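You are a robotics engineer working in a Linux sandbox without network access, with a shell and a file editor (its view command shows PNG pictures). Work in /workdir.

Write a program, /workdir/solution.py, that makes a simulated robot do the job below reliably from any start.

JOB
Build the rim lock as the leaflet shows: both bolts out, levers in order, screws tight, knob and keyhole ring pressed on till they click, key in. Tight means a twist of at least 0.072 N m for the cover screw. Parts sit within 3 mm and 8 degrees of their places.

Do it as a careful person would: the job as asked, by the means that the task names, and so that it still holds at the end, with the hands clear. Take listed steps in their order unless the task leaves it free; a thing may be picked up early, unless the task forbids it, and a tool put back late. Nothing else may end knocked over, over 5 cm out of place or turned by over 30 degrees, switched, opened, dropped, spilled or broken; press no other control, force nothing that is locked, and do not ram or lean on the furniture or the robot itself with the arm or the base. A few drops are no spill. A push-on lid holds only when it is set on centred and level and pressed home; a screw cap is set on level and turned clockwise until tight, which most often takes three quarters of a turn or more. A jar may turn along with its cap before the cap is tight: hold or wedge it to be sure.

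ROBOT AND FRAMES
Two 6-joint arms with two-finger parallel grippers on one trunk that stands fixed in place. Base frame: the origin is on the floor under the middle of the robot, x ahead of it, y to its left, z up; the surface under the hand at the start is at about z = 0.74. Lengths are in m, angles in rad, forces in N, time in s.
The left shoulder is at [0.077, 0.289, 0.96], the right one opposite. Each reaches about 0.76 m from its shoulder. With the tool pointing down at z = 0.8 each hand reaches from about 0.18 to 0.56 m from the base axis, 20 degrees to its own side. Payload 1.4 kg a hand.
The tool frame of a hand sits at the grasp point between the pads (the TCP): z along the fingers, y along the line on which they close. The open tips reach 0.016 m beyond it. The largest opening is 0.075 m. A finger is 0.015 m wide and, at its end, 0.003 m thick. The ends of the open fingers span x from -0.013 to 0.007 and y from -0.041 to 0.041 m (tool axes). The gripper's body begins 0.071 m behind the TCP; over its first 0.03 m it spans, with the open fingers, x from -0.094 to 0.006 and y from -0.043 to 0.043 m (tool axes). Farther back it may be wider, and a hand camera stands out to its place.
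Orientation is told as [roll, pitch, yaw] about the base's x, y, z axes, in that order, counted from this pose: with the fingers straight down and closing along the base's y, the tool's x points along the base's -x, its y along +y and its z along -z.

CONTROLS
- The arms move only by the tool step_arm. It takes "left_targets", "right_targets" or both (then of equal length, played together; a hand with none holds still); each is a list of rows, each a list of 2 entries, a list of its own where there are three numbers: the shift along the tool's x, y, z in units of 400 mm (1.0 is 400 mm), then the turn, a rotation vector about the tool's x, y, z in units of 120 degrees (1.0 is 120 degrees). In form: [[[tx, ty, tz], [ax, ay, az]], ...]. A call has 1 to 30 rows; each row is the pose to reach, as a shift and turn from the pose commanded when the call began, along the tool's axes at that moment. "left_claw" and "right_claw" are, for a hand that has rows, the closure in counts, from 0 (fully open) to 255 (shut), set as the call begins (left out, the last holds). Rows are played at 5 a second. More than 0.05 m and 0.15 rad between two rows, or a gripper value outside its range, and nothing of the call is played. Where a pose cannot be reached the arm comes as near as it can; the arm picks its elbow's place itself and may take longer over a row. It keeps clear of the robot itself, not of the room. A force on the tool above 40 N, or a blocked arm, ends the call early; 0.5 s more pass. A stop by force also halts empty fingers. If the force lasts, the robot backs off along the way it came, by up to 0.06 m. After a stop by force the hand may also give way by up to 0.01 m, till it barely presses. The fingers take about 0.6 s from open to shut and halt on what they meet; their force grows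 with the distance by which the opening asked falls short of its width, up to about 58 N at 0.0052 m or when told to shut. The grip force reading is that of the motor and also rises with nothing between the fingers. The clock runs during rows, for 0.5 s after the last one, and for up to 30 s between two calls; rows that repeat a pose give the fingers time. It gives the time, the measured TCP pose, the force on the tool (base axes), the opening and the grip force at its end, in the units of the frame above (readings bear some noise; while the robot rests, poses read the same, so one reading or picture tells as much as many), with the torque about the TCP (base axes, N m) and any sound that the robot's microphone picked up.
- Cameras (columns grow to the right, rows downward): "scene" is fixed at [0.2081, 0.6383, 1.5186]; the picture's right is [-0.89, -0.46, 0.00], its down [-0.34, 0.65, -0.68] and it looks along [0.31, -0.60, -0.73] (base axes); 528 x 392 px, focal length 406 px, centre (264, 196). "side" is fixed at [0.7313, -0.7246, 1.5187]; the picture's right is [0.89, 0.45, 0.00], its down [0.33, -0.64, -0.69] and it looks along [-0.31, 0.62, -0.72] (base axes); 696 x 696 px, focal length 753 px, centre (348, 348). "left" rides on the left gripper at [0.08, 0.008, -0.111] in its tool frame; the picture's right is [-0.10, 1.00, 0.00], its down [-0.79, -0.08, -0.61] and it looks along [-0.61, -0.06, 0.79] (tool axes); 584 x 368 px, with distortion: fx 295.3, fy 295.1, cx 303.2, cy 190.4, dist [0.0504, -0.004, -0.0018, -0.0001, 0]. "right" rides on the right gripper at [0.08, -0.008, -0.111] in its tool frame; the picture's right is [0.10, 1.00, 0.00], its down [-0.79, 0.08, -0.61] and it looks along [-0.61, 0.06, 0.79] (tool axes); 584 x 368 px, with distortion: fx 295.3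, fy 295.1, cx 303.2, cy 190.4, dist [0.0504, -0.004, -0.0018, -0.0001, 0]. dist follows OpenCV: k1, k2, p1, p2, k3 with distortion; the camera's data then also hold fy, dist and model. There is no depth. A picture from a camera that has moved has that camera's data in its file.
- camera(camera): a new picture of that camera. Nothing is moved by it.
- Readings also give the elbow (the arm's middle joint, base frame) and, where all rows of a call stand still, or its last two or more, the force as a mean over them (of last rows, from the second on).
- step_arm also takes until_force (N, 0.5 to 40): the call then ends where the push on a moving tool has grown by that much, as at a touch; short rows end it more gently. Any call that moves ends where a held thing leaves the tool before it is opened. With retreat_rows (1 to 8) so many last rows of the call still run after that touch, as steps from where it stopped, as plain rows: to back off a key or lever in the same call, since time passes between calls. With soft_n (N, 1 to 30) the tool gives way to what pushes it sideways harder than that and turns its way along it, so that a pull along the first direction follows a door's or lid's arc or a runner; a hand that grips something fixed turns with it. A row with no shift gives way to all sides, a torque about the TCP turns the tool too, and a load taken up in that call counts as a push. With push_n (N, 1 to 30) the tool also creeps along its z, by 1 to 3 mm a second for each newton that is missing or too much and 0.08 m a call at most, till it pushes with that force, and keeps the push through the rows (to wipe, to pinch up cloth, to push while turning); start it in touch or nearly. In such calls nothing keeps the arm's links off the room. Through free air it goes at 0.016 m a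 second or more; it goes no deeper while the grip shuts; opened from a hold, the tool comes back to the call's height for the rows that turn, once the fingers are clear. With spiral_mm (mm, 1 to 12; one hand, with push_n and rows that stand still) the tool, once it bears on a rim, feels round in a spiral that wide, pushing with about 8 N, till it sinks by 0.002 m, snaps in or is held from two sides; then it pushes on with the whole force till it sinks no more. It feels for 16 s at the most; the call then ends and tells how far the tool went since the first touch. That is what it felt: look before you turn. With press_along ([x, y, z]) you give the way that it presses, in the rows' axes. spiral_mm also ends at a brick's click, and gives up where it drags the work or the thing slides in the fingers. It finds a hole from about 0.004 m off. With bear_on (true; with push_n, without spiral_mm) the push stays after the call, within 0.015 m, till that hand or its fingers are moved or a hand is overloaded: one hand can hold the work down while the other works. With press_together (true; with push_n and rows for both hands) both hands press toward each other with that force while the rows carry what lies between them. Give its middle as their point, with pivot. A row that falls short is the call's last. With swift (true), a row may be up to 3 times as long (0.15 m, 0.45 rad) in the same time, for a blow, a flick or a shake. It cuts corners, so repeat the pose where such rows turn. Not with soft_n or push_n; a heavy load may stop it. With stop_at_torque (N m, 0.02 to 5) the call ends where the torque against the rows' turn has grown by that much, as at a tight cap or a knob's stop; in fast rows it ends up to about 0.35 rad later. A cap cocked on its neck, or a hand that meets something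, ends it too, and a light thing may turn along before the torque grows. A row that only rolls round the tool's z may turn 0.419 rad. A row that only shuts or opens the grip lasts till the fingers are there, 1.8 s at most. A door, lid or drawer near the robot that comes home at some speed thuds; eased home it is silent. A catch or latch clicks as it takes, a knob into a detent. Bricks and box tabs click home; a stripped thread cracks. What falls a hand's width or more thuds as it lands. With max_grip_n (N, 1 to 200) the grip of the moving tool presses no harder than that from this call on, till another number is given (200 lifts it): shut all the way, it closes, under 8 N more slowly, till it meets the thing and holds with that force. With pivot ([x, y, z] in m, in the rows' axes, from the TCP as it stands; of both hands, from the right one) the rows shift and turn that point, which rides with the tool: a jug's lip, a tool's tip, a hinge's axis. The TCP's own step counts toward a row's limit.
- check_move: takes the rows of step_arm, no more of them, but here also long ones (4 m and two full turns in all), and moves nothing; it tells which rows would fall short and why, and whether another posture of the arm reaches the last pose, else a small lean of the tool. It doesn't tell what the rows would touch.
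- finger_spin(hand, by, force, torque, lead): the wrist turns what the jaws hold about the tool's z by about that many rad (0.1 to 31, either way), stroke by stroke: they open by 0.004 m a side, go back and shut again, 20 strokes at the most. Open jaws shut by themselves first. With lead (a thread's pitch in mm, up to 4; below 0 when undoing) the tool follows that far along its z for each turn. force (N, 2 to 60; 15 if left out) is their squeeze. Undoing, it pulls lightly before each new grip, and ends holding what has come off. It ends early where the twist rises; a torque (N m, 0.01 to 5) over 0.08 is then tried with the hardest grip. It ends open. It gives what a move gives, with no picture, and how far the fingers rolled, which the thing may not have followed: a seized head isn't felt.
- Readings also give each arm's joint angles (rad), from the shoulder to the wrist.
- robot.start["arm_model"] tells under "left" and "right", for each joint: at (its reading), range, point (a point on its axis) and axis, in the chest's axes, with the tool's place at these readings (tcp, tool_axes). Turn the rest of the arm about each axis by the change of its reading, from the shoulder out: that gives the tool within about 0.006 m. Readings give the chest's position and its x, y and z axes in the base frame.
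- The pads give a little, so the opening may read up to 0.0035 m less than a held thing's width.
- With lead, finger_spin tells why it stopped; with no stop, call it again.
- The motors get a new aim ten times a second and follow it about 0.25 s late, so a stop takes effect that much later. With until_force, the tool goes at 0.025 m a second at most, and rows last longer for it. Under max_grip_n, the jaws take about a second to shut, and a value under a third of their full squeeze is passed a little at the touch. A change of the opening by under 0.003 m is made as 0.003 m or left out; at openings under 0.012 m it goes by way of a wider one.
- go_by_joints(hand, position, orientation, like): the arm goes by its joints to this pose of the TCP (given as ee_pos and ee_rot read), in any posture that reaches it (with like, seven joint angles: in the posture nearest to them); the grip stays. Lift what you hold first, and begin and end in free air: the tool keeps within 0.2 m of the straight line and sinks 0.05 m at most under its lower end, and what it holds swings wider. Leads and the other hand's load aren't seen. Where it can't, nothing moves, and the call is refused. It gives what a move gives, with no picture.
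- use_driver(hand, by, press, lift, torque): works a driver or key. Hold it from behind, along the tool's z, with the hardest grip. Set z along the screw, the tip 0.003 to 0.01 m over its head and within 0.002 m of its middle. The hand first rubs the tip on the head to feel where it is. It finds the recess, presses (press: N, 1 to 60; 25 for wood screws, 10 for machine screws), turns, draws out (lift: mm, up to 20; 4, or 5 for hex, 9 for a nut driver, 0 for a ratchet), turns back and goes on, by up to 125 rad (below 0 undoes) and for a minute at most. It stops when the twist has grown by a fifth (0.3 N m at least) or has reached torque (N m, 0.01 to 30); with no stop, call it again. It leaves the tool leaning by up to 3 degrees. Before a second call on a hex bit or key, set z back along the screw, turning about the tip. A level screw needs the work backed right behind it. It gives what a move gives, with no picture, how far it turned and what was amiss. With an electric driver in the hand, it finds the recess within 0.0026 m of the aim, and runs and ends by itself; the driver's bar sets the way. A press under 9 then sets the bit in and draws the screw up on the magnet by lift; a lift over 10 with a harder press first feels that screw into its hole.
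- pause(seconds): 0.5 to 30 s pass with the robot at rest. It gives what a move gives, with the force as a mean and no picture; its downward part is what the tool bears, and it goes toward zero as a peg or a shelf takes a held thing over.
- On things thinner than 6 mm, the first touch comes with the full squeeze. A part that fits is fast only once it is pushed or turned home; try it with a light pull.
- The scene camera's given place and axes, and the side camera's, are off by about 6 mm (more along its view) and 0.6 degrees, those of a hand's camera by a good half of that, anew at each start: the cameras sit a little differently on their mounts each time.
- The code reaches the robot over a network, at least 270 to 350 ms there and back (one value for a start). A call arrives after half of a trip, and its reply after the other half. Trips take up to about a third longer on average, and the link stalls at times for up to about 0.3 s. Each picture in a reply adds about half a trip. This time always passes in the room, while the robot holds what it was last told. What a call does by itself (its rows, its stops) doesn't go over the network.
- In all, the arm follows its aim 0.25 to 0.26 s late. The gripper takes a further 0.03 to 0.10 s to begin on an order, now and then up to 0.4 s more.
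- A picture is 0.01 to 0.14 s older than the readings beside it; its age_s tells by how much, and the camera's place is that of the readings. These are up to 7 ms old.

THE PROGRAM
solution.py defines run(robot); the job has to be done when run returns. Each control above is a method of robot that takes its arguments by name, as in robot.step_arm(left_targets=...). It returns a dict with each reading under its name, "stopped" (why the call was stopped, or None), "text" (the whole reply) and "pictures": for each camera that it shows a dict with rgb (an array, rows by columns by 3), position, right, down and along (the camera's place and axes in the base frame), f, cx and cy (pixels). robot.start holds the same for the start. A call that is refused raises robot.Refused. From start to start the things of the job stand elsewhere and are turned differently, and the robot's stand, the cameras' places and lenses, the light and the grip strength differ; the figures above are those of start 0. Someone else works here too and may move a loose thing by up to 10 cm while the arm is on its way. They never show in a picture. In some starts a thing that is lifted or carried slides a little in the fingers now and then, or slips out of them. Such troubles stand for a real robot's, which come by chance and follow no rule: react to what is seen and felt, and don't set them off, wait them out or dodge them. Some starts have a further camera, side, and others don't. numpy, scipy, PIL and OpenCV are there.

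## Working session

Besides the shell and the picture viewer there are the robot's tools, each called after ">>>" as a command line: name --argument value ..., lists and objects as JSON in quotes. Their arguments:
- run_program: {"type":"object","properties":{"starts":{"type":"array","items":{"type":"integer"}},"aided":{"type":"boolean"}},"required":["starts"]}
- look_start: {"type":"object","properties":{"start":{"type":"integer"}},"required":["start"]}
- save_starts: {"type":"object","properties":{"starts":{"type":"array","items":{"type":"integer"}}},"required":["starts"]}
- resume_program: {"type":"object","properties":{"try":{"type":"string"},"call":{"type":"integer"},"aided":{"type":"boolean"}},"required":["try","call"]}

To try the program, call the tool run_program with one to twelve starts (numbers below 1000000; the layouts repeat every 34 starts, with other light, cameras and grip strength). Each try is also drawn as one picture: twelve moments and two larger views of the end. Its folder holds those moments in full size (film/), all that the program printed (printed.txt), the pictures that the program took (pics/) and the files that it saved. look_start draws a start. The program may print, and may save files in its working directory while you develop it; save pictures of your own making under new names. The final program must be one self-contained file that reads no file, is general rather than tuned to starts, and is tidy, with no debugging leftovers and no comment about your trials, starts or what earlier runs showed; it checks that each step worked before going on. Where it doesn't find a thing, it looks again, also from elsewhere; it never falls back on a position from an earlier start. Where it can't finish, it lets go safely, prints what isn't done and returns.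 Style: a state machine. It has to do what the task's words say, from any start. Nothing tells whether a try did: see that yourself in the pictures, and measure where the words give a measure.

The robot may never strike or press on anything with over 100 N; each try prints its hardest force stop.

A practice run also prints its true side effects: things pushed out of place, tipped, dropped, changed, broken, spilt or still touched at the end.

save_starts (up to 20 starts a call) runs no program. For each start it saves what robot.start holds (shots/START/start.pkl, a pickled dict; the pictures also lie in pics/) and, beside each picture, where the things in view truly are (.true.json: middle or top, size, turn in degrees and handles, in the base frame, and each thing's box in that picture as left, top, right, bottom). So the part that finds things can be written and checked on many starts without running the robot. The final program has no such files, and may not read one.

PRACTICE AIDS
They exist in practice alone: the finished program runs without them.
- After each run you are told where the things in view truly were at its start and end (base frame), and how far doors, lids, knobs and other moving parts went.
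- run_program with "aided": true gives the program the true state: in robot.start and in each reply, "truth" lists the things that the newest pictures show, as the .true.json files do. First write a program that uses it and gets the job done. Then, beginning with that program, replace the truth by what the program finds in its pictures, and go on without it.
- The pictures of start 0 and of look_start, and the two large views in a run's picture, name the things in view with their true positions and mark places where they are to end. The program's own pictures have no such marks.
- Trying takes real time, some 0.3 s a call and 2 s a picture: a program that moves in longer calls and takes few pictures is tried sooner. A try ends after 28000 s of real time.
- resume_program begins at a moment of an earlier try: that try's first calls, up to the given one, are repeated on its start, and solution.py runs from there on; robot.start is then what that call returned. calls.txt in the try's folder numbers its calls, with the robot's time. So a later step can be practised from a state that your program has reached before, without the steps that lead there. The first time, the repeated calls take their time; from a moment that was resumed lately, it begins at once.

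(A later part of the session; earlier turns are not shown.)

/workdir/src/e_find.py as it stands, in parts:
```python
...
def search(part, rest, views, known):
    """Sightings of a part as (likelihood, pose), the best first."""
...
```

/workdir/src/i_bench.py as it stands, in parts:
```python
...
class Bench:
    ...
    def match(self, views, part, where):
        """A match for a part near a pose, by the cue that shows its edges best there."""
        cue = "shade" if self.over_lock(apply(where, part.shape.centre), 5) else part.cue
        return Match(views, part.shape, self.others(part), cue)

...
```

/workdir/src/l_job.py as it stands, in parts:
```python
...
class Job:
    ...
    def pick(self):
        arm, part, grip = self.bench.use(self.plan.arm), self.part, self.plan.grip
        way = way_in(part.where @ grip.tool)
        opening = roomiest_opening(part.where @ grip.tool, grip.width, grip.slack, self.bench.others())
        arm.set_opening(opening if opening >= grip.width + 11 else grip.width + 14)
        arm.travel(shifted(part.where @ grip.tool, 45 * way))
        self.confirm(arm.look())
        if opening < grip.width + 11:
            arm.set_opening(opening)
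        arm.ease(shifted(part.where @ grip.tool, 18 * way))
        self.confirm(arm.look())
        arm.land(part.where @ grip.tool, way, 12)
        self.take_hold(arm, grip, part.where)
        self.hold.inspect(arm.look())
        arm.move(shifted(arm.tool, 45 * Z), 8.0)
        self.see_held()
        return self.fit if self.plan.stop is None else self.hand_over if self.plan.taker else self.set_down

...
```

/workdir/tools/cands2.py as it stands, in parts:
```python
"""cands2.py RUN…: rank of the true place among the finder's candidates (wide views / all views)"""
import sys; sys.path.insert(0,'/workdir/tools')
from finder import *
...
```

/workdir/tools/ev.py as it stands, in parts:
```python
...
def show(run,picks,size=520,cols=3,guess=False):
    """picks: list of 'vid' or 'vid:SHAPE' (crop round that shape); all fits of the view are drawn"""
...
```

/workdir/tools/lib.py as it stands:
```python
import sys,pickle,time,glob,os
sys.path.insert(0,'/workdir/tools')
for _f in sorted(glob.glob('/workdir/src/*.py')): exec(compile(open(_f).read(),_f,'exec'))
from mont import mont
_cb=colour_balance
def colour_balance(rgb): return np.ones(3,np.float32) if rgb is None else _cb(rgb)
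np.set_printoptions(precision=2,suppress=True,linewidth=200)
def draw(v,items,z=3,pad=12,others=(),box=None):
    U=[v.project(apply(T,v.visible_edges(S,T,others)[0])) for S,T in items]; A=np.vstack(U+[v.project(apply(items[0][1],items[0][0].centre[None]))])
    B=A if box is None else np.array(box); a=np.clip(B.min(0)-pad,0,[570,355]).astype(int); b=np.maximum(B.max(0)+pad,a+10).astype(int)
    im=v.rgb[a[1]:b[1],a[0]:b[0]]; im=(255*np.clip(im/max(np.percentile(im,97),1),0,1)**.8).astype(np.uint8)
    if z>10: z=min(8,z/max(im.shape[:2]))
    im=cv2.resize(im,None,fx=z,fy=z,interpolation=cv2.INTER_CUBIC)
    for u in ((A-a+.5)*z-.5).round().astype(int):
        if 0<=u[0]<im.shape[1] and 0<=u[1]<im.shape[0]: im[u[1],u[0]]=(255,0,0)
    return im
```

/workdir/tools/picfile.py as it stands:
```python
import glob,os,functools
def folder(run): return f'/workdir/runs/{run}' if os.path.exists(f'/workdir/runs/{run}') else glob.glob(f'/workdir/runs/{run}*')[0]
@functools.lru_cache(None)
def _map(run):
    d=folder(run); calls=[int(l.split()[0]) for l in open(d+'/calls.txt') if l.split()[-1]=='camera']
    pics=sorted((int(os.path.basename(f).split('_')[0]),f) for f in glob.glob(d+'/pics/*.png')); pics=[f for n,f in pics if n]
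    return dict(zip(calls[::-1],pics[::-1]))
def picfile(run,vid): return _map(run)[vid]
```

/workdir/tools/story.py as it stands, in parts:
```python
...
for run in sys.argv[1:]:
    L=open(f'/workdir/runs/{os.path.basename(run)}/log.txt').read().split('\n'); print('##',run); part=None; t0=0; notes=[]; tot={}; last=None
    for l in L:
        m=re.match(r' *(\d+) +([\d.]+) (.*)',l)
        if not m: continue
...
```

View /tmp/a.png

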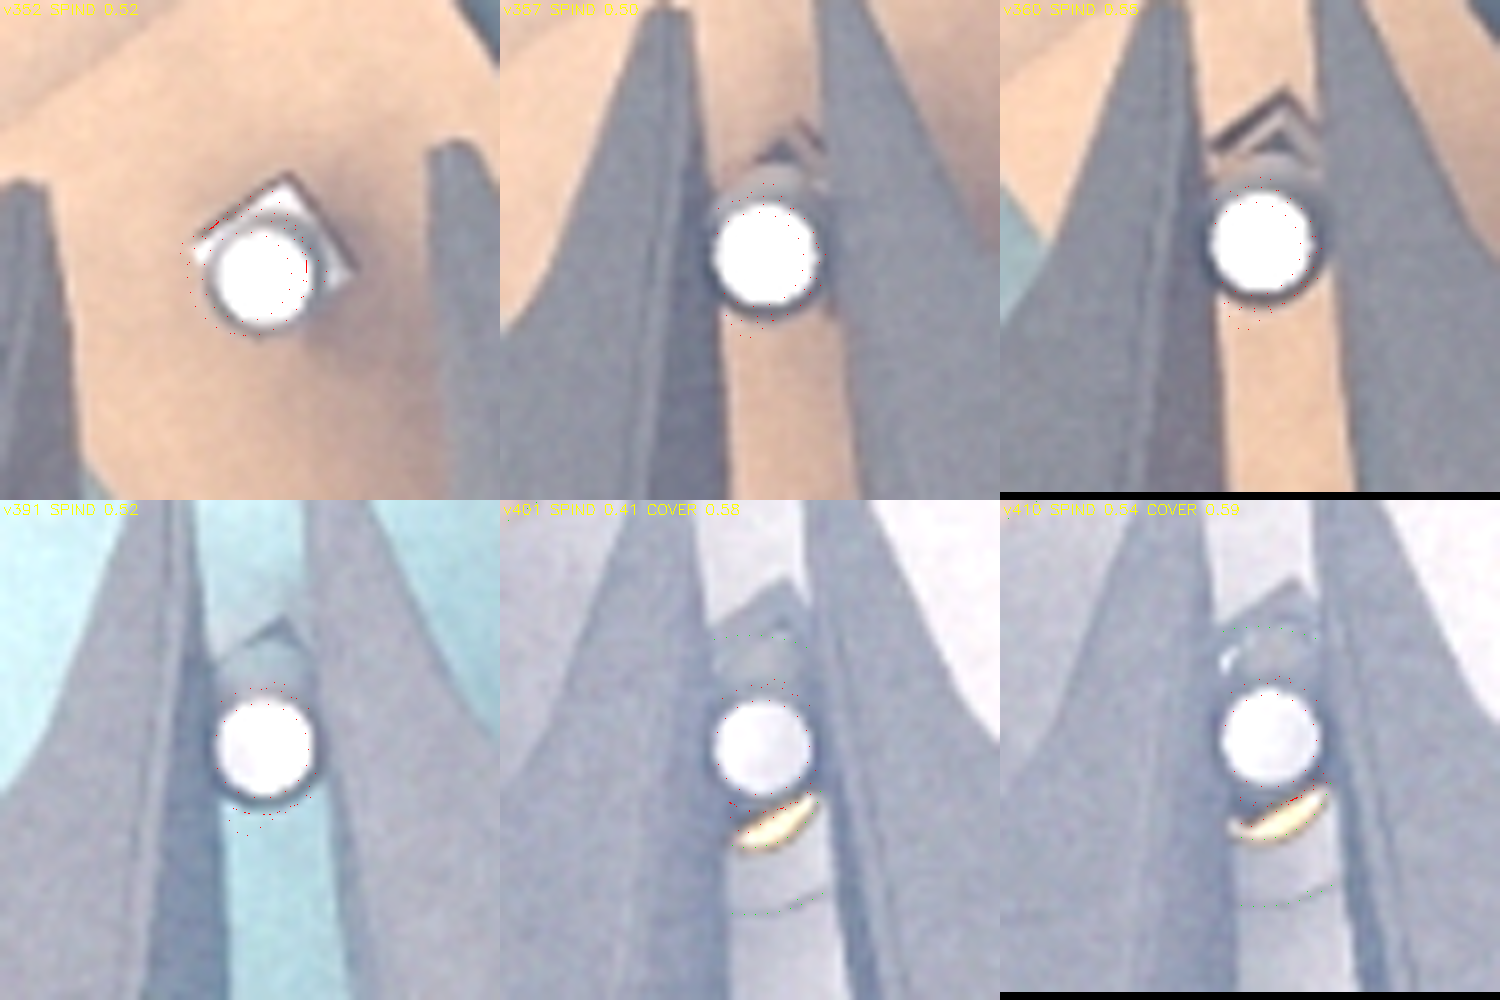

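```bash
cd /workdir && cat > tools/partlog.py <<'EOF'
"""partlog.py PART RUN…: short account of each attempt with a part"""
import sys,re,os
part=sys.argv[1]
for run in sys.argv[2:]:
    f=f'/workdir/runs/{os.path.basename(run)}/log.txt'
    if not os.path.exists(f): continue
    cur=None; out=[]; st=None
    for l in open(f):
        m=re.match(r' *(\d+) +([\d.]+) (.*)',l)
        if not m: continue
        c,s=int(m[1]),m[3].strip()
        if s.startswith('== '):
            st=s.split()[1]; cur=s[4+len(st):s.index(' (real')]; continue
        if cur!=part: continue
        if s.startswith('plan '): out.append('\n   %d %s'%(c,re.sub(r'plan (\w)\w+ cost (\S+) width (\S+) at \[.*\] tilt (\S+) (\w+).*',r'\1 w\3 \4 \5',s)))
        elif s.startswith('track') and 'COVER' not in s and 'CASE' not in s and st in('pick','fit','hand_over'):
            mm=re.search(r'score (\S+) moved \[(.*)\]\[(.*)\]',s); t=[float(x) for x in mm[2].split()]; r=[float(x) for x in mm[3].split()]
            n=sum(x*x for x in t)**.5; a=sum(x*x for x in r)**.5
            out.append(('%s'%mm[1][1:])+('(%.0f,%.0f°)'%(n,a) if n>1.5 or a>2.5 else ''))
        elif s.startswith('FEEL'): mm=re.search(r'(True|False) calls (\d+) \[(.*?)\]',s); out.append('%s%s z%s'%(mm[1][0],mm[2],mm[3].split()[2]))
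        elif s.startswith('SETBACK'): out.append('!'+s[-30:-2])
    if out: print(os.path.basename(run),' '.join(out))
EOF
python3 tools/partlog.py spindle runs/0[234]*_start* | cut -c1-230
```

```text
028_start19 
   828 r w7.7 38° direct .48(3,0°) .48(2,0°) .43 .48 .40 .43 T28 z1.3
036_start102 
   1346 l w7.7 45° direct .51(5,1°) .42(2,0°) .43 .49(2,2°) .52 .51 F22 z33.5 .54(2,3°) .51 F25 z33.2 .54 .50 F23 z33.8 !'the spindle would not go in 
   1473 r w7.7 30° direct .57(3,2°) .56 !in the way of the right hand 
   1507 l w0.0 35° drag 
   1530 l w0.0 35° drag 
   1553 l w0.0 42° drag 
   1576 l w0.0 42° drag
044_start119 
   920 r w7.7 38° direct .51 .54 .48 .50 .45 .45 T5 z0.1
044_start125 
   1130 l w7.7 38° direct .44(3,1°) .50(2,0°) .41 .45(2,3°) .47 .44 T5 z-1.1
044_start131 
   721 l w7.7 8° direct .51 .45 .38 .52 .35 .38 T5 z-2.4
044_start132 
   1215 l w7.7 45° direct .53(4,2°) .54(2,1°) .46 .56(2,2°) .55 .51 T5 z-1.0
045_start131 
   830 l w7.7 8° direct .51 .48 .36 .49 .31 .33 T5 z-2.2
046_start119 
   340 r w7.7 38° direct .53 .53 .48 .48 .36 .41 T6 z0.4
046_start123 
   388 r w7.7 38° direct .48(3,0°) .46(2,0°) .50 .45(2,2°) .45 .44 T5 z-0.9
046_start125 
   345 l w7.7 38° direct .46(3,0°) .49(2,1°) .39 .46 .45 .45 T6 z-1.3
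046_start126 
   342 l w7.7 30° direct .52 .52 .50(7,7°) .55 .42 .44 ! out of the left arm's reach 
   378 l w7.7 31° direct .48 .51 .52(9,9°) .43 .51 .41 F6 z25.9 .54(2,1°) F6 z23.6 .51 F6 z22.7 .54 F6 z23.8 !'the spindle would not go in 
   445 l w7.7 21° direct .04 ! spindle is not where it was 
   467 r w7.7 38° direct .42(5,1°) .44 .24 .35 .34 .29 T7 z-0.4
046_start130 
   402 l w7.7 45° direct .36(8,6°) .35(2,0°) .24 .30(1,3°) .40 .34 F5 z31.3 .33 F5 z30.6 .32 F5 z30.5 .30 F5 z30.9 !'the spindle would not go in 
   464 r w7.7 7° direct .21 .19 .07 .10 .11 .18(1,18°) F7 z16.3 .16 F7 z16.1 .10 F6 z17.1 .11(2,1°) F6 z17.6 !'the spindle would not go in 
   533 r w7.7 8° direct .46(1,4°) .57 .45(2,1°) .45 .37 .37 T5 z-1.8
046_start132 
   536 l w7.7 45° direct .55(3,0°) .50(2,0°) .48 .57 .52 .50 T6 z-0.8
046_start133 
   373 l w7.7 22° direct .45(3,5°) .39 .41 .60(8,16°) .61(2,1°) .58 F9 z10.5 .62 F8 z10.3 .60 F8 z10.5 .58 F8 z9.8 !'the spindle would not go in 
   448 l w7.7 8° direct .24(6,9°) .28(10,15°) !e fingers missed the spindle 
   476 l w8 19° handover .48 .46(1,4°) .36 .53 .54 .37 .38 .50 .37 .31 .31 T5 z-0.1
```

```bash
cd /workdir && grep -n "SPINDLE" runs/046_start130/log.txt | cut -c1-150 | sed -n 1,40p; grep -n "SPINDLE" runs/046_start133/log.txt | cut -c1-150 | sed -n 1,14p; grep -n "SPINDLE" runs/046_start119/log.txt | cut -c1-150
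```

```text
292: 407 1059.1    track v[407] SPINDLE score 0.36 moved [4.6 -6.0 0.8][0.0 0.2 -6.2]
294: 410 1064.0    track v[410] SPINDLE score 0.35 moved [0.8 -1.1 0.8][-0.0 0.1 0.2]
300: 416 1077.9    track v[416] SPINDLE score 0.24 moved [-0.7 -0.3 0.9][-0.3 0.7 0.5]
301: 419 1082.0    track v[419] SPINDLE score 0.30 moved [-1.2 0.3 -0.1][0.9 1.4 2.3]
304: 422 1088.9    track v[422] SPINDLE score 0.40 moved [-0.2 0.5 0.1][0.7 0.1 1.3]
307: 425 1093.7    track v[425] SPINDLE score 0.34 moved [-0.1 0.5 0.1][0.6 0.2 0.3]
316: 433 1128.6    track v[433] SPINDLE score 0.33 moved [-0.2 0.9 0.1][1.3 0.3 1.0]
325: 441 1163.1    track v[441] SPINDLE score 0.32 moved [-0.3 1.1 0.1][1.6 0.5 1.0]
334: 449 1197.4    track v[449] SPINDLE score 0.30 moved [-0.3 1.1 0.1][1.6 0.5 0.7]
347: 458 1236.1    track v[458] SPINDLE score 0.33 moved [-0.4 1.0 -0.3][1.4 0.4 2.9]
350: 464 1247.2    track v[464] SPINDLE score 0.31 moved [-0.5 0.7 0.1][0.0 0.0 -0.3]
357: 470 1265.7    track v[470] SPINDLE score 0.21 moved [-0.0 0.1 0.0][0.0 -0.0 0.2]
359: 473 1270.5    track v[473] SPINDLE score 0.19 moved [0.7 -0.9 -0.0][0.0 -0.0 0.7]
364: 478 1281.0    track v[478] SPINDLE score 0.07 moved [0.4 -0.2 -0.1][-0.2 -0.2 -0.2]
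365: 481 1285.0    track v[481] SPINDLE score 0.10 moved [0.5 -0.1 -0.1][-0.0 -0.3 -0.3]
368: 484 1290.4    track v[484] SPINDLE score 0.11 moved [0.2 0.4 -0.0][1.8 0.4 -0.2]
371: 487 1295.1    track v[487] SPINDLE score 0.18 moved [0.9 -0.2 -0.3][-4.1 -2.2 17.3]
381: 497 1333.5    track v[497] SPINDLE score 0.16 moved [0.7 0.1 0.0][-0.4 -0.7 -0.6]
392: 507 1373.4    track v[507] SPINDLE score 0.10 moved [0.1 1.1 0.4][0.6 -0.1 -0.6]
402: 516 1410.4    track v[516] SPINDLE score 0.11 moved [-0.1 1.7 0.7][1.2 0.0 -0.4]
416: 527 1460.8    track v[527] SPINDLE score 0.29 moved [4.1 -10.5 8.2][-10.9 -4.6 -3.5]
419: 533 1472.2    track v[533] SPINDLE score 0.40 moved [0.5 -0.8 -0.0][-0.0 0.0 -2.4]
425: 537 1482.3    track v[537] SPINDLE score 0.46 moved [0.8 -0.5 0.0][-0.0 0.0 -4.3]
427: 540 1487.2    track v[540] SPINDLE score 0.57 moved [0.4 0.8 0.0][0.3 0.0 -2.0]
433: 546 1501.9    track v[546] SPINDLE score 0.45 moved [1.4 0.1 0.6][0.6 -0.1 -0.3]
434: 549 1505.9    track v[549] SPINDLE score 0.45 moved [0.1 -0.2 0.1][-0.1 0.1 -0.2]
437: 552 1514.1    track v[552] SPINDLE score 0.37 moved [0.1 -0.0 0.1][0.4 -0.2 -0.1]
440: 555 1518.8    track v[555] SPINDLE score 0.37 moved [-0.1 0.4 0.0][1.5 0.1 -0.1]
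456: 570 1556.6    track v[567, 570] SPINDLE score 0.50 moved [-0.6 0.0 0.1][-0.1 -0.0 -0.3]
267: 378  984.2    track v[378] SPINDLE score 0.45 moved [1.7 2.6 -0.5][-0.5 -0.6 4.5]
269: 381  989.2    track v[381] SPINDLE score 0.39 moved [-0.9 -0.8 -0.0][0.0 -0.1 -0.5]
275: 387 1002.9    track v[387] SPINDLE score 0.41 moved [0.8 -0.6 -0.1][-0.2 0.1 -0.6]
276: 390 1006.8    track v[390] SPINDLE score 0.60 moved [-1.0 7.8 -0.9][15.2 4.6 -0.2]
279: 393 1014.5    track v[393] SPINDLE score 0.61 moved [0.1 -1.8 -0.1][-1.2 -0.2 -0.6]
282: 396 1019.1    track v[396] SPINDLE score 0.58 moved [-0.3 -0.2 -0.1][-0.8 0.1 0.4]
295: 408 1064.6    track v[408] SPINDLE score 0.62 moved [-0.2 -0.4 -0.1][-0.6 -0.0 0.1]
307: 419 1107.5    track v[419] SPINDLE score 0.60 moved [-0.1 -0.4 -0.1][-0.7 -0.0 0.1]
319: 430 1150.2    track v[430] SPINDLE score 0.58 moved [-0.4 -0.3 -0.1][-0.7 0.1 0.4]
335: 442 1197.4    track v[442] SPINDLE score 0.66 moved [0.1 0.8 0.1][0.5 -0.3 -0.3]
338: 448 1208.3    track v[448] SPINDLE score 0.51 moved [-4.3 -3.7 -0.6][-0.4 0.6 -6.4]
344: 453 1223.0    track v[453] SPINDLE score 0.24 moved [-5.5 -0.6 -0.7][1.4 -1.0 -8.9]
346: 456 1227.7    track v[456] SPINDLE score 0.28 moved [-7.0 7.5 0.1][1.7 -0.8 -15.3]
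369: 480 1283.2    track v[480] SPINDLE score 0.48 moved [0.6 0.3 -0.5][-0.4 1.0 0.3]
233: 345  922.7    track v[345] SPINDLE score 0.53 moved [-1.1 0.4 0.0][0.0 0.0 0.3]
235: 348  927.8    track v[348] SPINDLE score 0.53 moved [0.8 0.4 0.2][0.0 0.1 -0.4]
241: 354  942.3    track v[354] SPINDLE score 0.48 moved [0.2 0.5 1.2][-0.1 0.3 0.3]
242: 357  946.4    track v[357] SPINDLE score 0.48 moved [0.5 1.0 1.0][1.2 -0.6 0.6]
245: 360  954.0    track v[360] SPINDLE score 0.36 moved [-0.2 -0.3 0.7][-1.0 0.7 0.0]
248: 363  958.8    track v[363] SPINDLE score 0.41 moved [-0.3 -0.4 0.7][-1.2 0.5 -0.1]
265: 379 1000.5    track v[376, 379] SPINDLE score 0.42 moved [-0.5 -0.4 -0.6][-0.3 1.7 0.5]
```

```bash
cd /workdir && rm -f /tmp/a.png; export OMP_NUM_THREADS=1; python3 tools/ev.py 046_start130 407:SPINDLE 410:SPINDLE 419:SPINDLE 425:SPINDLE 473:SPINDLE 481:SPINDLE 487:SPINDLE 555:SPINDLE size=390 cols=4
```

```text
(no output)
```

View /tmp/a.png

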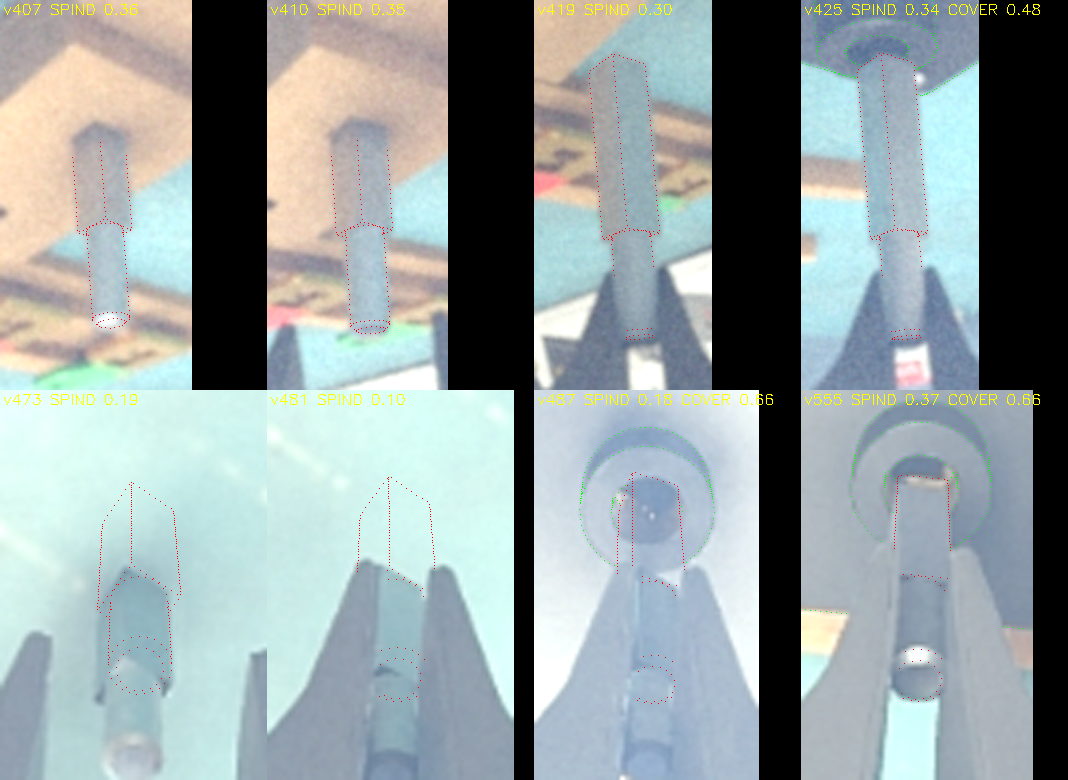

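```bash
cd /workdir && export OMP_NUM_THREADS=1; cat > /tmp/multi.py <<'EOF'
import sys; sys.path.insert(0,'/workdir/tools'); sys.path.insert(0,'/workdir')
import ev, cv2, numpy as np, os
ims=[]
for a in sys.argv[2:]:
    run,p=a.split('/',1); ev.show(run,[p],size=int(sys.argv[1]),cols=1); im=cv2.imread('/tmp/a.png'); S=int(sys.argv[1]); c=np.zeros((S,S,3),np.uint8); h,w=min(S,im.shape[0]),min(S,im.shape[1]); c[:h,:w]=im[:h,:w]; cv2.putText(c,run[-7:],(2,S-6),0,.5,(0,255,255)); ims.append(c)
n=1600//S
while len(ims)%n and len(ims)>n: ims.append(np.zeros_like(ims[0]))
cv2.imwrite('/tmp/a.png',np.vstack([np.hstack(ims[i:i+n]) for i in range(0,len(ims),n)]))
EOF
cp /tmp/multi.py tools/multi.py; for r in 046_start119 046_start123 046_start125 046_start132 044_start119 044_start125 044_start131 044_start132; do echo -n "$r/"; grep "SPINDLE" runs/$r/log.txt | grep "v\[[0-9]*\] " | tail -1 | sed 's/.*v\[\([0-9]*\)\].*/\1:SPINDLE/'; done > /tmp/l.txt; cat /tmp/l.txt; rm -f /tmp/a.png; python3 tools/multi.py 400 $(cat /tmp/l.txt)
```

```text
046_start119/363:SPINDLE
046_start123/413:SPINDLE
046_start125/371:SPINDLE
046_start132/562:SPINDLE
044_start119/947:SPINDLE
044_start125/1155:SPINDLE
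044_start131/746:SPINDLE
044_start132/1240:SPINDLE
```

View /tmp/a.png

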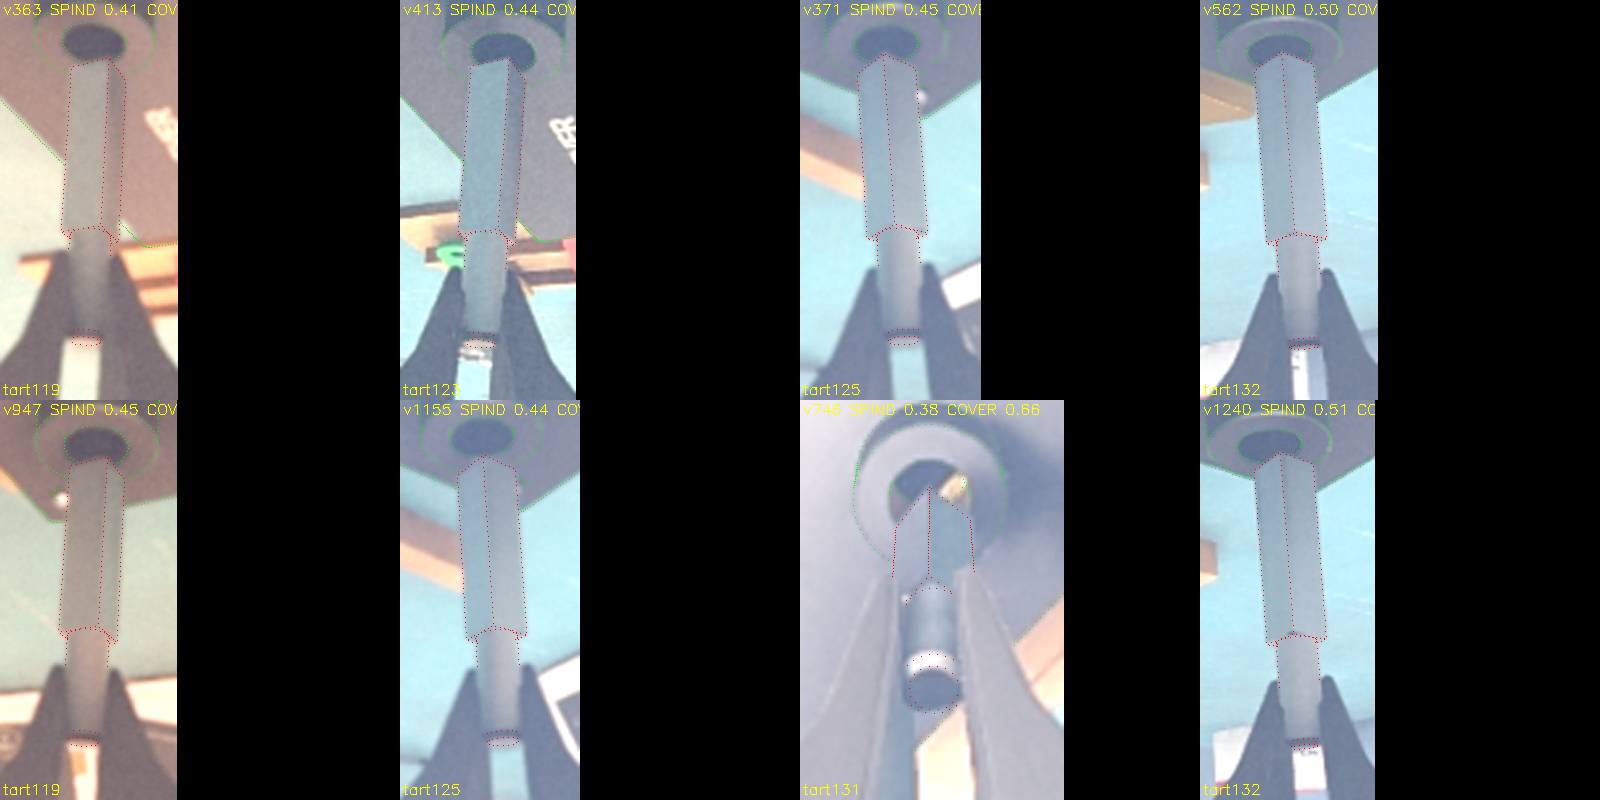

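```bash
cd /workdir && sed -n 286,345p runs/046_start130/log.txt | cut -c1-170; sed -n 225,262p runs/046_start119/log.txt | cut -c1-170
```

```text
 402 1042.2 == choose spindle (real 1370 s, cpu 148 s, 401 MB)
 402 1042.2    plan left cost 3.1 width 7.7 at [556.1 206.5 770.9] tilt 45° direct
 402 1042.2 == pick spindle (real 1370 s, cpu 148 s, 401 MB)
 403 1049.7     travel right 7.5 s [0.6 -0.6 -0.5][0.2 0.2 -0.1]
 404 1051.3     opening left 23.2 -> 24.8 tool went [0.3 0.2 0.2]
 405 1057.7     travel left 6.4 s [-1.2 3.3 -2.3][0.1 0.5 0.4]
 407 1059.1    track v[407] SPINDLE score 0.36 moved [4.6 -6.0 0.8][0.0 0.2 -6.2]
 408 1062.7       ease  [-0.8 0.9 -1.3][-0.1 0.5 0.2]
 410 1064.0    track v[410] SPINDLE score 0.35 moved [0.8 -1.1 0.8][-0.0 0.1 0.2]
 411 1067.8       ease onward [2.8 0.7 2.6][0.0 -0.3 -0.2]
 412 1071.2       ease onward [0.6 0.6 1.7][0.0 -0.3 -0.0]
 412 1071.2     landed in 2 [-0.5 0.4 0.7][0.0 -0.3 -0.0] ()
 413 1074.8     opening left 0.0 -> 6.6 tool went [1.7 -0.3 -0.1]
 414 1076.5     opening left 0.0 -> 6.6 tool went [0.0 0.0 0.0]
 416 1077.9    track v[416] SPINDLE score 0.24 moved [-0.7 -0.3 0.9][-0.3 0.7 0.5]
 419 1082.0    track v[419] SPINDLE score 0.30 moved [-1.2 0.3 -0.1][0.9 1.4 2.3]
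 419 1082.0 == fit spindle (real 1410 s, cpu 149 s, 401 MB)
 420 1087.5     travel left 5.5 s [1.0 0.7 3.0][-0.2 0.0 -0.3]
 422 1088.9    track v[422] SPINDLE score 0.40 moved [-0.2 0.5 0.1][0.7 0.1 1.3]
 422 1088.9    track v[422] COVER score 0.44 moved [-0.8 0.3 -0.3][0.1 0.2 -0.1]
 423 1092.3       ease  [-0.6 1.2 -2.4][0.2 0.1 0.1]
 425 1093.7    track v[425] SPINDLE score 0.34 moved [-0.1 0.5 0.1][0.6 0.2 0.3]
 425 1093.7    track v[425] COVER score 0.48 moved [-1.3 -0.8 0.1][0.1 0.1 -0.3]
 426 1100.9      tap [0.0 0.0] rim 33.5 swing 2.0 -> [0.2 1.1 31.0]
 427 1103.8      push -> [1.5 -2.5 31.1]
 428 1110.5      tap [0.0 0.0] rim 31.1 swing 3.5 -> [2.2 0.5 31.2]
 429 1117.4      tap [0.0 0.0] rim 31.2 swing 5.0 -> [1.0 0.2 30.7]
 430 1124.3      tap [-0.2 -0.8] rim 30.7 swing 5.0 -> [2.0 0.4 31.3]
 430 1124.3     FEEL spindle False calls 5 [2.0 0.4 31.3][0.1 -0.0 0.0]
 431 1127.2       ease  [-0.5 1.5 -3.0][0.2 0.3 -0.0]
 433 1128.6    track v[433] SPINDLE score 0.33 moved [-0.2 0.9 0.1][1.3 0.3 1.0]
 433 1128.6    track v[433] COVER score 0.47 moved [-1.5 -0.3 0.3][0.2 0.2 -0.0]
 434 1135.7      tap [0.5 1.5] rim 33.5 swing 2.0 -> [0.6 1.8 30.5]
 435 1138.6      push -> [2.5 -1.3 30.6]
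 436 1145.3      tap [0.5 1.5] rim 30.6 swing 3.5 -> [2.2 3.2 30.1]
 437 1152.0      tap [-1.8 0.5] rim 30.1 swing 5.0 -> [1.4 1.6 30.7]
 438 1158.8      tap [1.8 -0.8] rim 30.7 swing 5.0 -> [3.0 -0.1 30.6]
 438 1158.8     FEEL spindle False calls 5 [3.0 -0.1 30.6][-0.2 -0.1 0.4]
 439 1161.7       ease  [0.1 2.9 -5.1][0.3 0.4 -0.0]
 441 1163.1    track v[441] SPINDLE score 0.32 moved [-0.3 1.1 0.1][1.6 0.5 1.0]
 441 1163.1    track v[441] COVER score 0.48 moved [-0.9 -0.3 -0.2][-0.0 -0.0 -0.2]
 442 1170.2      tap [-0.8 -2.2] rim 33.5 swing 2.0 -> [-0.4 -1.6 31.4]
 443 1173.1      push -> [1.0 -3.3 30.9]
 444 1179.8      tap [-0.8 -2.2] rim 30.9 swing 3.5 -> [1.2 -1.1 30.7]
 445 1186.5      tap [2.2 1.2] rim 30.7 swing 5.0 -> [4.0 2.5 30.9]
 446 1193.2      tap [-1.2 2.2] rim 30.9 swing 5.0 -> [0.6 4.0 30.5]
 446 1193.2     FEEL spindle False calls 5 [0.6 4.0 30.5][-0.2 -0.3 0.3]
 447 1196.0       ease  [-1.5 1.8 -5.1][0.4 0.1 0.1]
 449 1197.4    track v[449] SPINDLE score 0.30 moved [-0.3 1.1 0.1][1.6 0.5 0.7]
 449 1197.4    track v[449] COVER score 0.46 moved [-1.3 -0.9 0.1][0.1 -0.0 -0.1]
 450 1204.5      tap [-2.8 -1.0] rim 33.5 swing 2.0 -> [-1.9 0.8 30.4]
 451 1207.3      push -> [0.4 -3.0 30.4]
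 452 1214.0      tap [-2.8 -1.0] rim 30.4 swing 3.5 -> [-0.9 1.1 30.9]
 453 1220.7      tap [1.5 -2.5] rim 30.9 swing 5.0 -> [1.8 -0.6 30.1]
 454 1227.5      tap [0.8 3.2] rim 30.1 swing 5.0 -> [2.5 3.8 30.9]
 454 1227.5     FEEL spindle False calls 5 [2.5 3.8 30.9][-0.3 -0.3 0.4]
 454 1227.5 SETBACK fit spindle Setback('the spindle would not go in')
 454 1227.5 == recover spindle (real 1823 s, cpu 150 s, 401 MB)
 455 1229.4 == put_back spindle (real 1829 s, cpu 150 s, 401 MB)
 455 1229.4 == set_down spindle (real 1830 s, cpu 150 s, 401 MB)
 340  908.1    track v[337, 340] SCREW score 0.53 moved [-0.7 0.7 6.1][3.4 3.8 5.7]
 340  908.1    CONVINCING second screw score 0.53 agreement 0.52
 340  908.1 == next_part second screw (real 1246 s, cpu 137 s, 389 MB)
 340  908.1 == choose spindle (real 1246 s, cpu 137 s, 389 MB)
 340  908.1    plan right cost 2.4 width 7.7 at [457.4 179.5 770.9] tilt 38° direct
 340  908.1 == pick spindle (real 1247 s, cpu 137 s, 389 MB)
 341  911.5     opening right 23.2 -> 22.7 tool went [-0.0 -0.0 0.1]
 343  921.3     travel right 9.8 s [0.7 -2.4 1.1][-0.3 -0.2 0.1]
 345  922.7    track v[345] SPINDLE score 0.53 moved [-1.1 0.4 0.0][0.0 0.0 0.3]
 346  926.4       ease  [-2.3 -0.3 2.4][0.1 0.3 0.3]
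 348  927.8    track v[348] SPINDLE score 0.53 moved [0.8 0.4 0.2][0.0 0.1 -0.4]
 349  931.8       ease onward [-1.2 1.4 3.5][0.2 -0.2 0.3]
 350  935.1       ease onward [-1.7 0.8 1.2][0.2 -0.2 0.1]
 350  935.1     landed in 2 [-1.2 0.3 -0.2][0.2 -0.2 0.1] ()
 351  939.2     opening right 0.0 -> 7.0 tool went [0.0 -0.1 -1.6]
 352  941.0     opening right 0.0 -> 6.6 tool went [-0.3 0.1 0.3]
 354  942.3    track v[354] SPINDLE score 0.48 moved [0.2 0.5 1.2][-0.1 0.3 0.3]
 357  946.4    track v[357] SPINDLE score 0.48 moved [0.5 1.0 1.0][1.2 -0.6 0.6]
 357  946.4 == fit spindle (real 1282 s, cpu 138 s, 389 MB)
 358  952.6     travel right 6.2 s [-0.4 1.3 0.7][-0.2 0.1 0.1]
 360  954.0    track v[360] SPINDLE score 0.36 moved [-0.2 -0.3 0.7][-1.0 0.7 0.0]
 360  954.0    track v[360] COVER score 0.55 moved [-0.6 0.2 -0.7][-0.3 0.2 0.0]
 361  957.5       ease  [-0.9 0.1 -0.1][0.2 0.2 0.1]
 363  958.8    track v[363] SPINDLE score 0.41 moved [-0.3 -0.4 0.7][-1.2 0.5 -0.1]
 363  958.8    track v[363] COVER score 0.49 moved [-0.2 -0.0 -0.1][1.2 -0.4 0.3]
 364  966.0      tap [0.0 0.0] rim 33.5 swing 2.0 -> [-1.0 1.8 29.1]
 365  968.9      push -> [-0.3 1.1 22.0]
 366  971.8      push -> [-0.2 1.5 15.9]
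 367  974.6      push -> [-0.3 1.9 8.6]
 368  977.5      push -> [0.1 1.3 1.7]
 369  980.4      push -> [0.2 2.1 0.4]
 369  980.4     FEEL spindle True calls 6 [0.2 2.1 0.4][0.3 -0.3 0.2]
 371  983.5     opening right 15.7 -> 15.7 tool went [-0.4 -0.1 -0.3]
 372  985.8 == fasten spindle (real 1399 s, cpu 139 s, 389 MB)
 372  985.8 == check spindle (real 1399 s, cpu 139 s, 389 MB)
 373  988.0     opening right 75.0 -> 74.9 tool went [-0.2 -0.3 0.4]
 374  992.1     travel right 4.1 s [-0.4 -1.0 0.7][0.5 -0.1 -0.2]
 376  993.5    track v[376] COVER score 0.60 moved [-0.6 0.0 -0.8][-0.3 -0.3 -0.1]
```

```bash
cd /workdir && python3 tools/partlog.py key runs/04[0-6]*_start* | cut -c1-230 | grep -v "^   [0-9]* . w6 .*missed the key *$"; awk '$1>=725 && $1<=769' runs/046_start126/log.txt | cut -c1-150 | grep -v "ease\|COVER"
```

```text
044_start119 
   1176 l w6 0° handover .46(2,0°) .47 .32 .49(11,2°) .19 .28(8,7°) .31 .24 .45 .34 F7 z8.9 .36 F7 z8.9 .44(3,8°) F7 z11.2 .35 F7 z11.5 !ack('the key would not go in
044_start131 
   907 l w6 45° handover .51 .47 .43 .55(10,2°) .44 .28(8,2°) .27 .41(4,6°) .53 .50 F5 z19.4 .50 F5 z19.0 .48 F6 z18.3 .48 F5 z18.9 !ack('the key would not go in 
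   1004 r w6 13° handover .53(2,2°) .49 .48(6,6°) .54 .44 .25(6,5°) .29(7,6°) .49(8,6°) .57 .55 T6 z1.5
045_start131 
   1027 l w6 45° handover .66 .65(2,0°) .54(0,3°) .54 .49(1,3°) .59 .59 .39 .59 .59 F5 z22.7 .55 F5 z22.8 .45 F5 z23.3 .47 F5 z23.5 !ack('the key would not go in 
   1126 r w6 8° handover .73(3,1°) .68 .64 .64 .49 .54 .49 .56 .53 .57 T6 z-2.8
046_start119 
   544 l w6 0° handover .62(2,0°) .56 .51(7,1°) .55 .31 .42(4,2°) .44 .54 .37 .40 .36 F8 z3.3 .34 F8 z3.3 .37 T7 z2.9
046_start123 
   603 l w6 25° handover .50 .47 .30 .32 .17 .44 .44 .43 .40 .39 .35 T4 z-0.1
046_start125 
   903 r w6 28° handover .06(1,3°) !'the key is not where it was 
046_start126 
   684 l w6 7° handover .62 .53 .42(7,0°) .50 .23 .45 .51 .56 .28 .37 .38(1,3°) F8 z6.0 .40 F7 z6.0 .40 F7 z6.2 .42 F7 z6.0 !ack('the key would not go in 
   792 r w6 8° handover .67 .63 .60 .62 .50 .37 .41 .61 .34 .39 .43 T4 z-0.5
046_start130 
   826 l w6 45° handover .53(3,0°) .44 .32 .30 .35 .61(2,1°) .61 .51 .46 .63 .63 T4 z-1.3
046_start132 
   762 l w6 45° handover .63(2,1°) .69(3,2°) .56 .48 .41(0,3°) .55 .55 .66 .41 .58 .52 T3 z0.1
046_start133 
   682 r w6 31° handover .60(2,1°) .56(2,1°) .40(3,8°) .55(7,10°) .14(2,2°) .31 .26 .47 .17(2,3°) .45(5,13°) .44(0,4°) F4 z26.4 .49 F4 z26.3 .50 F4 z25.2 .50 F4 z25.1 !ack('the key would not go in 
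   778 l w6 23° handover .67(2,0°) .62 .44 .48 .43 .58 .61 .58(2,2°) .31 .55(2,3°) .54 T5 z0.5
 726 1880.4     travel right 9.2 s [-1.7 0.1 1.5][0.4 -0.0 0.4]
 728 1881.7    track v[728] KEY score 0.37 moved [0.3 -0.2 -0.2][-0.1 -0.9 2.3]
 731 1886.3    track v[731] KEY score 0.38 moved [1.4 -0.2 -0.1][-1.0 -2.3 -0.3]
 732 1893.5      tap [0.0 0.0] rim 26.0 swing 2.0 -> [0.9 0.7 31.4]
 733 1899.9      tap [0.0 0.0] rim 31.4 swing 3.5 -> [0.7 0.2 31.6]
 734 1906.3      tap [0.0 0.0] rim 31.6 swing 5.0 -> [-0.1 0.0 26.4]
 735 1909.2      push -> [-0.4 0.0 19.3]
 736 1912.0      push -> [-0.6 -0.2 12.5]
 737 1914.8      push -> [-0.2 0.2 6.4]
 738 1917.6      push -> [-0.2 0.9 6.1]
 739 1924.1      tap [-0.2 0.0] rim 6.1 swing 5.0 -> [-0.3 0.8 6.0]
 739 1924.1     FEEL key False calls 8 [-0.3 0.8 6.0][0.3 -0.0 0.0]
 742 1928.4    track v[742] KEY score 0.40 moved [0.4 0.1 -0.1][-0.4 -0.5 -0.5]
 743 1935.5      tap [0.5 0.2] rim 26.0 swing 2.0 -> [-0.6 -0.7 20.7]
 744 1938.3      push -> [-0.3 -0.6 12.9]
 745 1941.2      push -> [-0.6 0.7 6.6]
 746 1944.0      push -> [-0.5 0.9 6.0]
 747 1950.4      tap [-0.5 -0.5] rim 6.0 swing 3.5 -> [-0.3 -0.5 5.9]
 748 1956.8      tap [-0.2 -0.5] rim 5.9 swing 5.0 -> [-0.7 0.1 5.7]
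 749 1963.3      tap [-1.2 -0.8] rim 5.7 swing 5.0 -> [-0.8 0.6 6.0]
 749 1963.3     FEEL key False calls 7 [-0.8 0.6 6.0][0.3 -0.2 0.1]
 752 1967.6    track v[752] KEY score 0.40 moved [0.8 0.0 -0.1][-0.2 -1.1 -0.5]
 753 1974.7      tap [1.0 0.0] rim 26.0 swing 2.0 -> [-0.5 -0.6 21.0]
 754 1977.5      push -> [-0.5 -0.6 12.1]
 755 1980.4      push -> [-0.0 0.7 6.3]
 756 1983.2      push -> [-0.1 1.3 5.5]
 757 1989.6      tap [-0.2 -0.5] rim 5.5 swing 3.5 -> [0.0 0.2 6.1]
 758 1996.1      tap [-0.5 -0.2] rim 6.1 swing 5.0 -> [-0.2 0.3 6.1]
 759 2002.5      tap [-0.2 -1.2] rim 6.1 swing 5.0 -> [-0.3 0.0 6.2]
 759 2002.5     FEEL key False calls 7 [-0.3 0.0 6.2][0.4 -0.0 0.3]
 762 2006.8    track v[762] KEY score 0.42 moved [0.8 0.2 -0.2][-0.4 -1.5 -0.8]
 763 2014.0      tap [-0.2 1.0] rim 26.0 swing 2.0 -> [-0.8 -0.2 20.1]
 764 2016.8      push -> [-0.6 1.2 12.9]
 765 2019.6      push -> [-0.7 0.9 6.4]
 766 2022.4      push -> [-0.9 2.0 5.9]
 767 2029.0      tap [-0.5 -0.2] rim 5.9 swing 3.5 -> [-1.2 0.9 5.8]
 768 2035.4      tap [-0.5 0.0] rim 5.8 swing 5.0 -> [-0.7 0.6 5.8]
 769 2041.8      tap [-1.2 -0.8] rim 5.8 swing 5.0 -> [-0.8 0.6 6.0]
 769 2041.8     FEEL key False calls 7 [-0.8 0.6 6.0][0.3 -0.2 0.0]
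 769 2041.8 SETBACK fit key Setback('the key would not go in')
 769 2041.8 == recover key (real 3012 s, cpu 171 s, 395 MB)
```

```bash
cd /workdir && export OMP_NUM_THREADS=1; awk '$1>=700 && $1<=728' runs/046_start126/log.txt | cut -c1-150 | grep "KEY\|open"; awk '$1>=700 && $1<=758' runs/046_start133/log.txt | cut -c1-150 | grep -v "ease\|COVER" | head -40; rm -f /tmp/a.png; python3 tools/multi.py 400 046_start126/{720,724,731,742}:KEY 046_start133/{719,723,730,738}:KEY 2>&1 | tail -3
```

```text
 702 1820.1    track v[702] KEY score 0.50 moved [-0.0 0.2 -0.3][-0.3 0.3 -0.1]
 706 1832.6    track v[706] KEY score 0.23 moved [0.0 0.1 0.3][-0.1 0.3 1.0]
 707 1834.9     opening right 47.5 -> 47.6 tool went [-1.5 0.8 0.2]
 710 1842.3    track v[710] KEY score 0.45 moved [0.2 0.6 0.8][1.1 -0.0 -0.5]
 713 1847.6    track v[713] KEY score 0.51 moved [0.3 0.5 -0.1][0.6 0.4 -0.3]
 716 1856.4     opening right 0.0 -> 28.1 tool went [-0.3 -0.1 -0.8]
 718 1859.5     opening left 21.5 -> 21.1 tool went [0.1 -0.0 -0.0]
 721 1862.8    track v[721] KEY score 0.56 moved [-0.1 -1.1 -0.4][-0.9 -0.1 0.2]
 724 1871.2    track v[724] KEY score 0.28 moved [0.3 0.6 0.7][1.2 -0.2 -1.8]
 728 1881.7    track v[728] KEY score 0.37 moved [0.3 -0.2 -0.2][-0.1 -0.9 2.3]
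 701 1814.9    track v[701] KEY score 0.55 moved [3.5 -2.8 5.0][3.6 9.4 0.9]
 701 1814.9 == hand_over key (real 2626 s, cpu 172 s, 409 MB)
 703 1823.5     travel right 8.6 s [-0.2 1.3 0.2][0.1 0.2 -0.2]
 705 1824.9    track v[705] KEY score 0.14 moved [-0.3 -1.2 1.3][0.2 0.3 2.4]
 706 1827.3     opening left 47.5 -> 47.0 tool went [-0.3 -0.1 -0.4]
 707 1833.8     travel left 6.5 s [0.6 1.9 0.1][0.1 0.2 0.4]
 709 1835.2    track v[709] KEY score 0.31 moved [0.3 0.1 -0.5][0.5 0.3 0.2]
 710 1839.3     landed in 1 [-0.7 0.4 0.6][-0.0 -0.0 0.0] ()
 712 1840.6    track v[712] KEY score 0.26 moved [0.4 0.5 -0.2][0.7 0.7 0.2]
 715 1851.0     landed in 3 [-0.7 -0.5 -0.1][0.1 0.1 -0.3] ()
 716 1852.9     opening left 0.0 -> 28.5 tool went [1.7 -0.8 1.2]
 718 1856.0     opening right 21.5 -> 21.0 tool went [0.9 0.0 -0.1]
 721 1859.4    track v[721] KEY score 0.47 moved [0.2 0.7 -0.3][2.0 -0.5 -0.1]
 723 1868.6     travel right 9.2 s [0.7 1.3 -0.1][0.1 0.1 0.2]
 725 1870.0    track v[725] KEY score 0.17 moved [-0.4 -1.1 1.0][-2.5 0.1 -1.6]
 725 1870.0 == fit key (real 2685 s, cpu 173 s, 409 MB)
 727 1880.2     travel left 10.2 s [1.0 1.4 3.4][-0.4 -0.1 -0.2]
 729 1881.5    track v[729] KEY score 0.45 moved [-4.3 -1.2 -1.7][-2.6 4.2 -12.0]
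 732 1886.5    track v[732] KEY score 0.44 moved [-0.0 0.2 -0.1][-0.3 0.3 4.1]
 733 1893.7      tap [0.0 0.0] rim 26.0 swing 2.0 -> [0.8 -0.1 26.5]
 734 1900.1      tap [0.0 0.0] rim 26.5 swing 3.5 -> [-0.1 -1.6 26.4]
 735 1906.6      tap [0.0 0.0] rim 26.4 swing 5.0 -> [0.4 -1.0 26.2]
 736 1913.2      tap [-0.2 -0.8] rim 26.2 swing 5.0 -> [0.0 -1.3 26.4]
 736 1913.2     FEEL key False calls 4 [0.0 -1.3 26.4][-0.2 -0.2 -0.1]
 739 1917.2    track v[739] KEY score 0.49 moved [0.6 0.3 0.1][0.1 -0.5 0.8]
 740 1924.4      tap [0.5 1.5] rim 26.0 swing 2.0 -> [1.6 0.4 25.7]
 741 1930.9      tap [0.5 1.5] rim 25.7 swing 3.5 -> [2.0 1.4 25.4]
 742 1937.3      tap [-1.8 0.5] rim 25.4 swing 5.0 -> [-0.1 1.2 25.6]
 743 1943.8      tap [1.8 -0.8] rim 25.6 swing 5.0 -> [3.0 -2.0 26.3]
 743 1943.8     FEEL key False calls 4 [3.0 -2.0 26.3][-0.7 -0.0 0.1]
 746 1947.8    track v[746] KEY score 0.50 moved [0.5 0.5 -0.0][0.6 -0.4 1.2]
 747 1955.0      tap [-0.8 -2.2] rim 26.0 swing 2.0 -> [0.1 -1.8 25.5]
 748 1961.5      tap [-0.8 -2.2] rim 25.5 swing 3.5 -> [1.1 -3.7 25.4]
 749 1968.0      tap [2.2 1.2] rim 25.4 swing 5.0 -> [3.0 2.0 25.1]
 750 1974.4      tap [-1.2 2.2] rim 25.1 swing 5.0 -> [1.3 1.4 25.2]
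 750 1974.4     FEEL key False calls 4 [1.3 1.4 25.2][-0.4 -0.3 0.3]
 753 1978.4    track v[753] KEY score 0.50 moved [0.9 0.6 0.0][0.8 -0.8 1.2]
 754 1985.6      tap [-2.8 -1.0] rim 26.0 swing 2.0 -> [-1.1 -0.7 25.9]
 755 1992.0      tap [-2.8 -1.0] rim 25.9 swing 3.5 -> [-1.6 -2.7 26.1]
 756 1998.5      tap [1.5 -2.5] rim 26.1 swing 5.0 -> [2.5 -2.7 25.5]
    vid,*rest=str(p).split(':'); v=V[int(vid)]; fs=[f for f in F if v.vid in [u.vid for u in f.views]]
                                   ~^^^^^^^^^^
KeyError: 720
```

```bash
cd /workdir && export OMP_NUM_THREADS=1; rm -f /tmp/a.png; python3 tools/multi.py 400 046_start126/{721,724,731,742}:KEY 046_start133/{721,725,732,739}:KEY 2>&1 | tail -3
```

```text
(no output)
```

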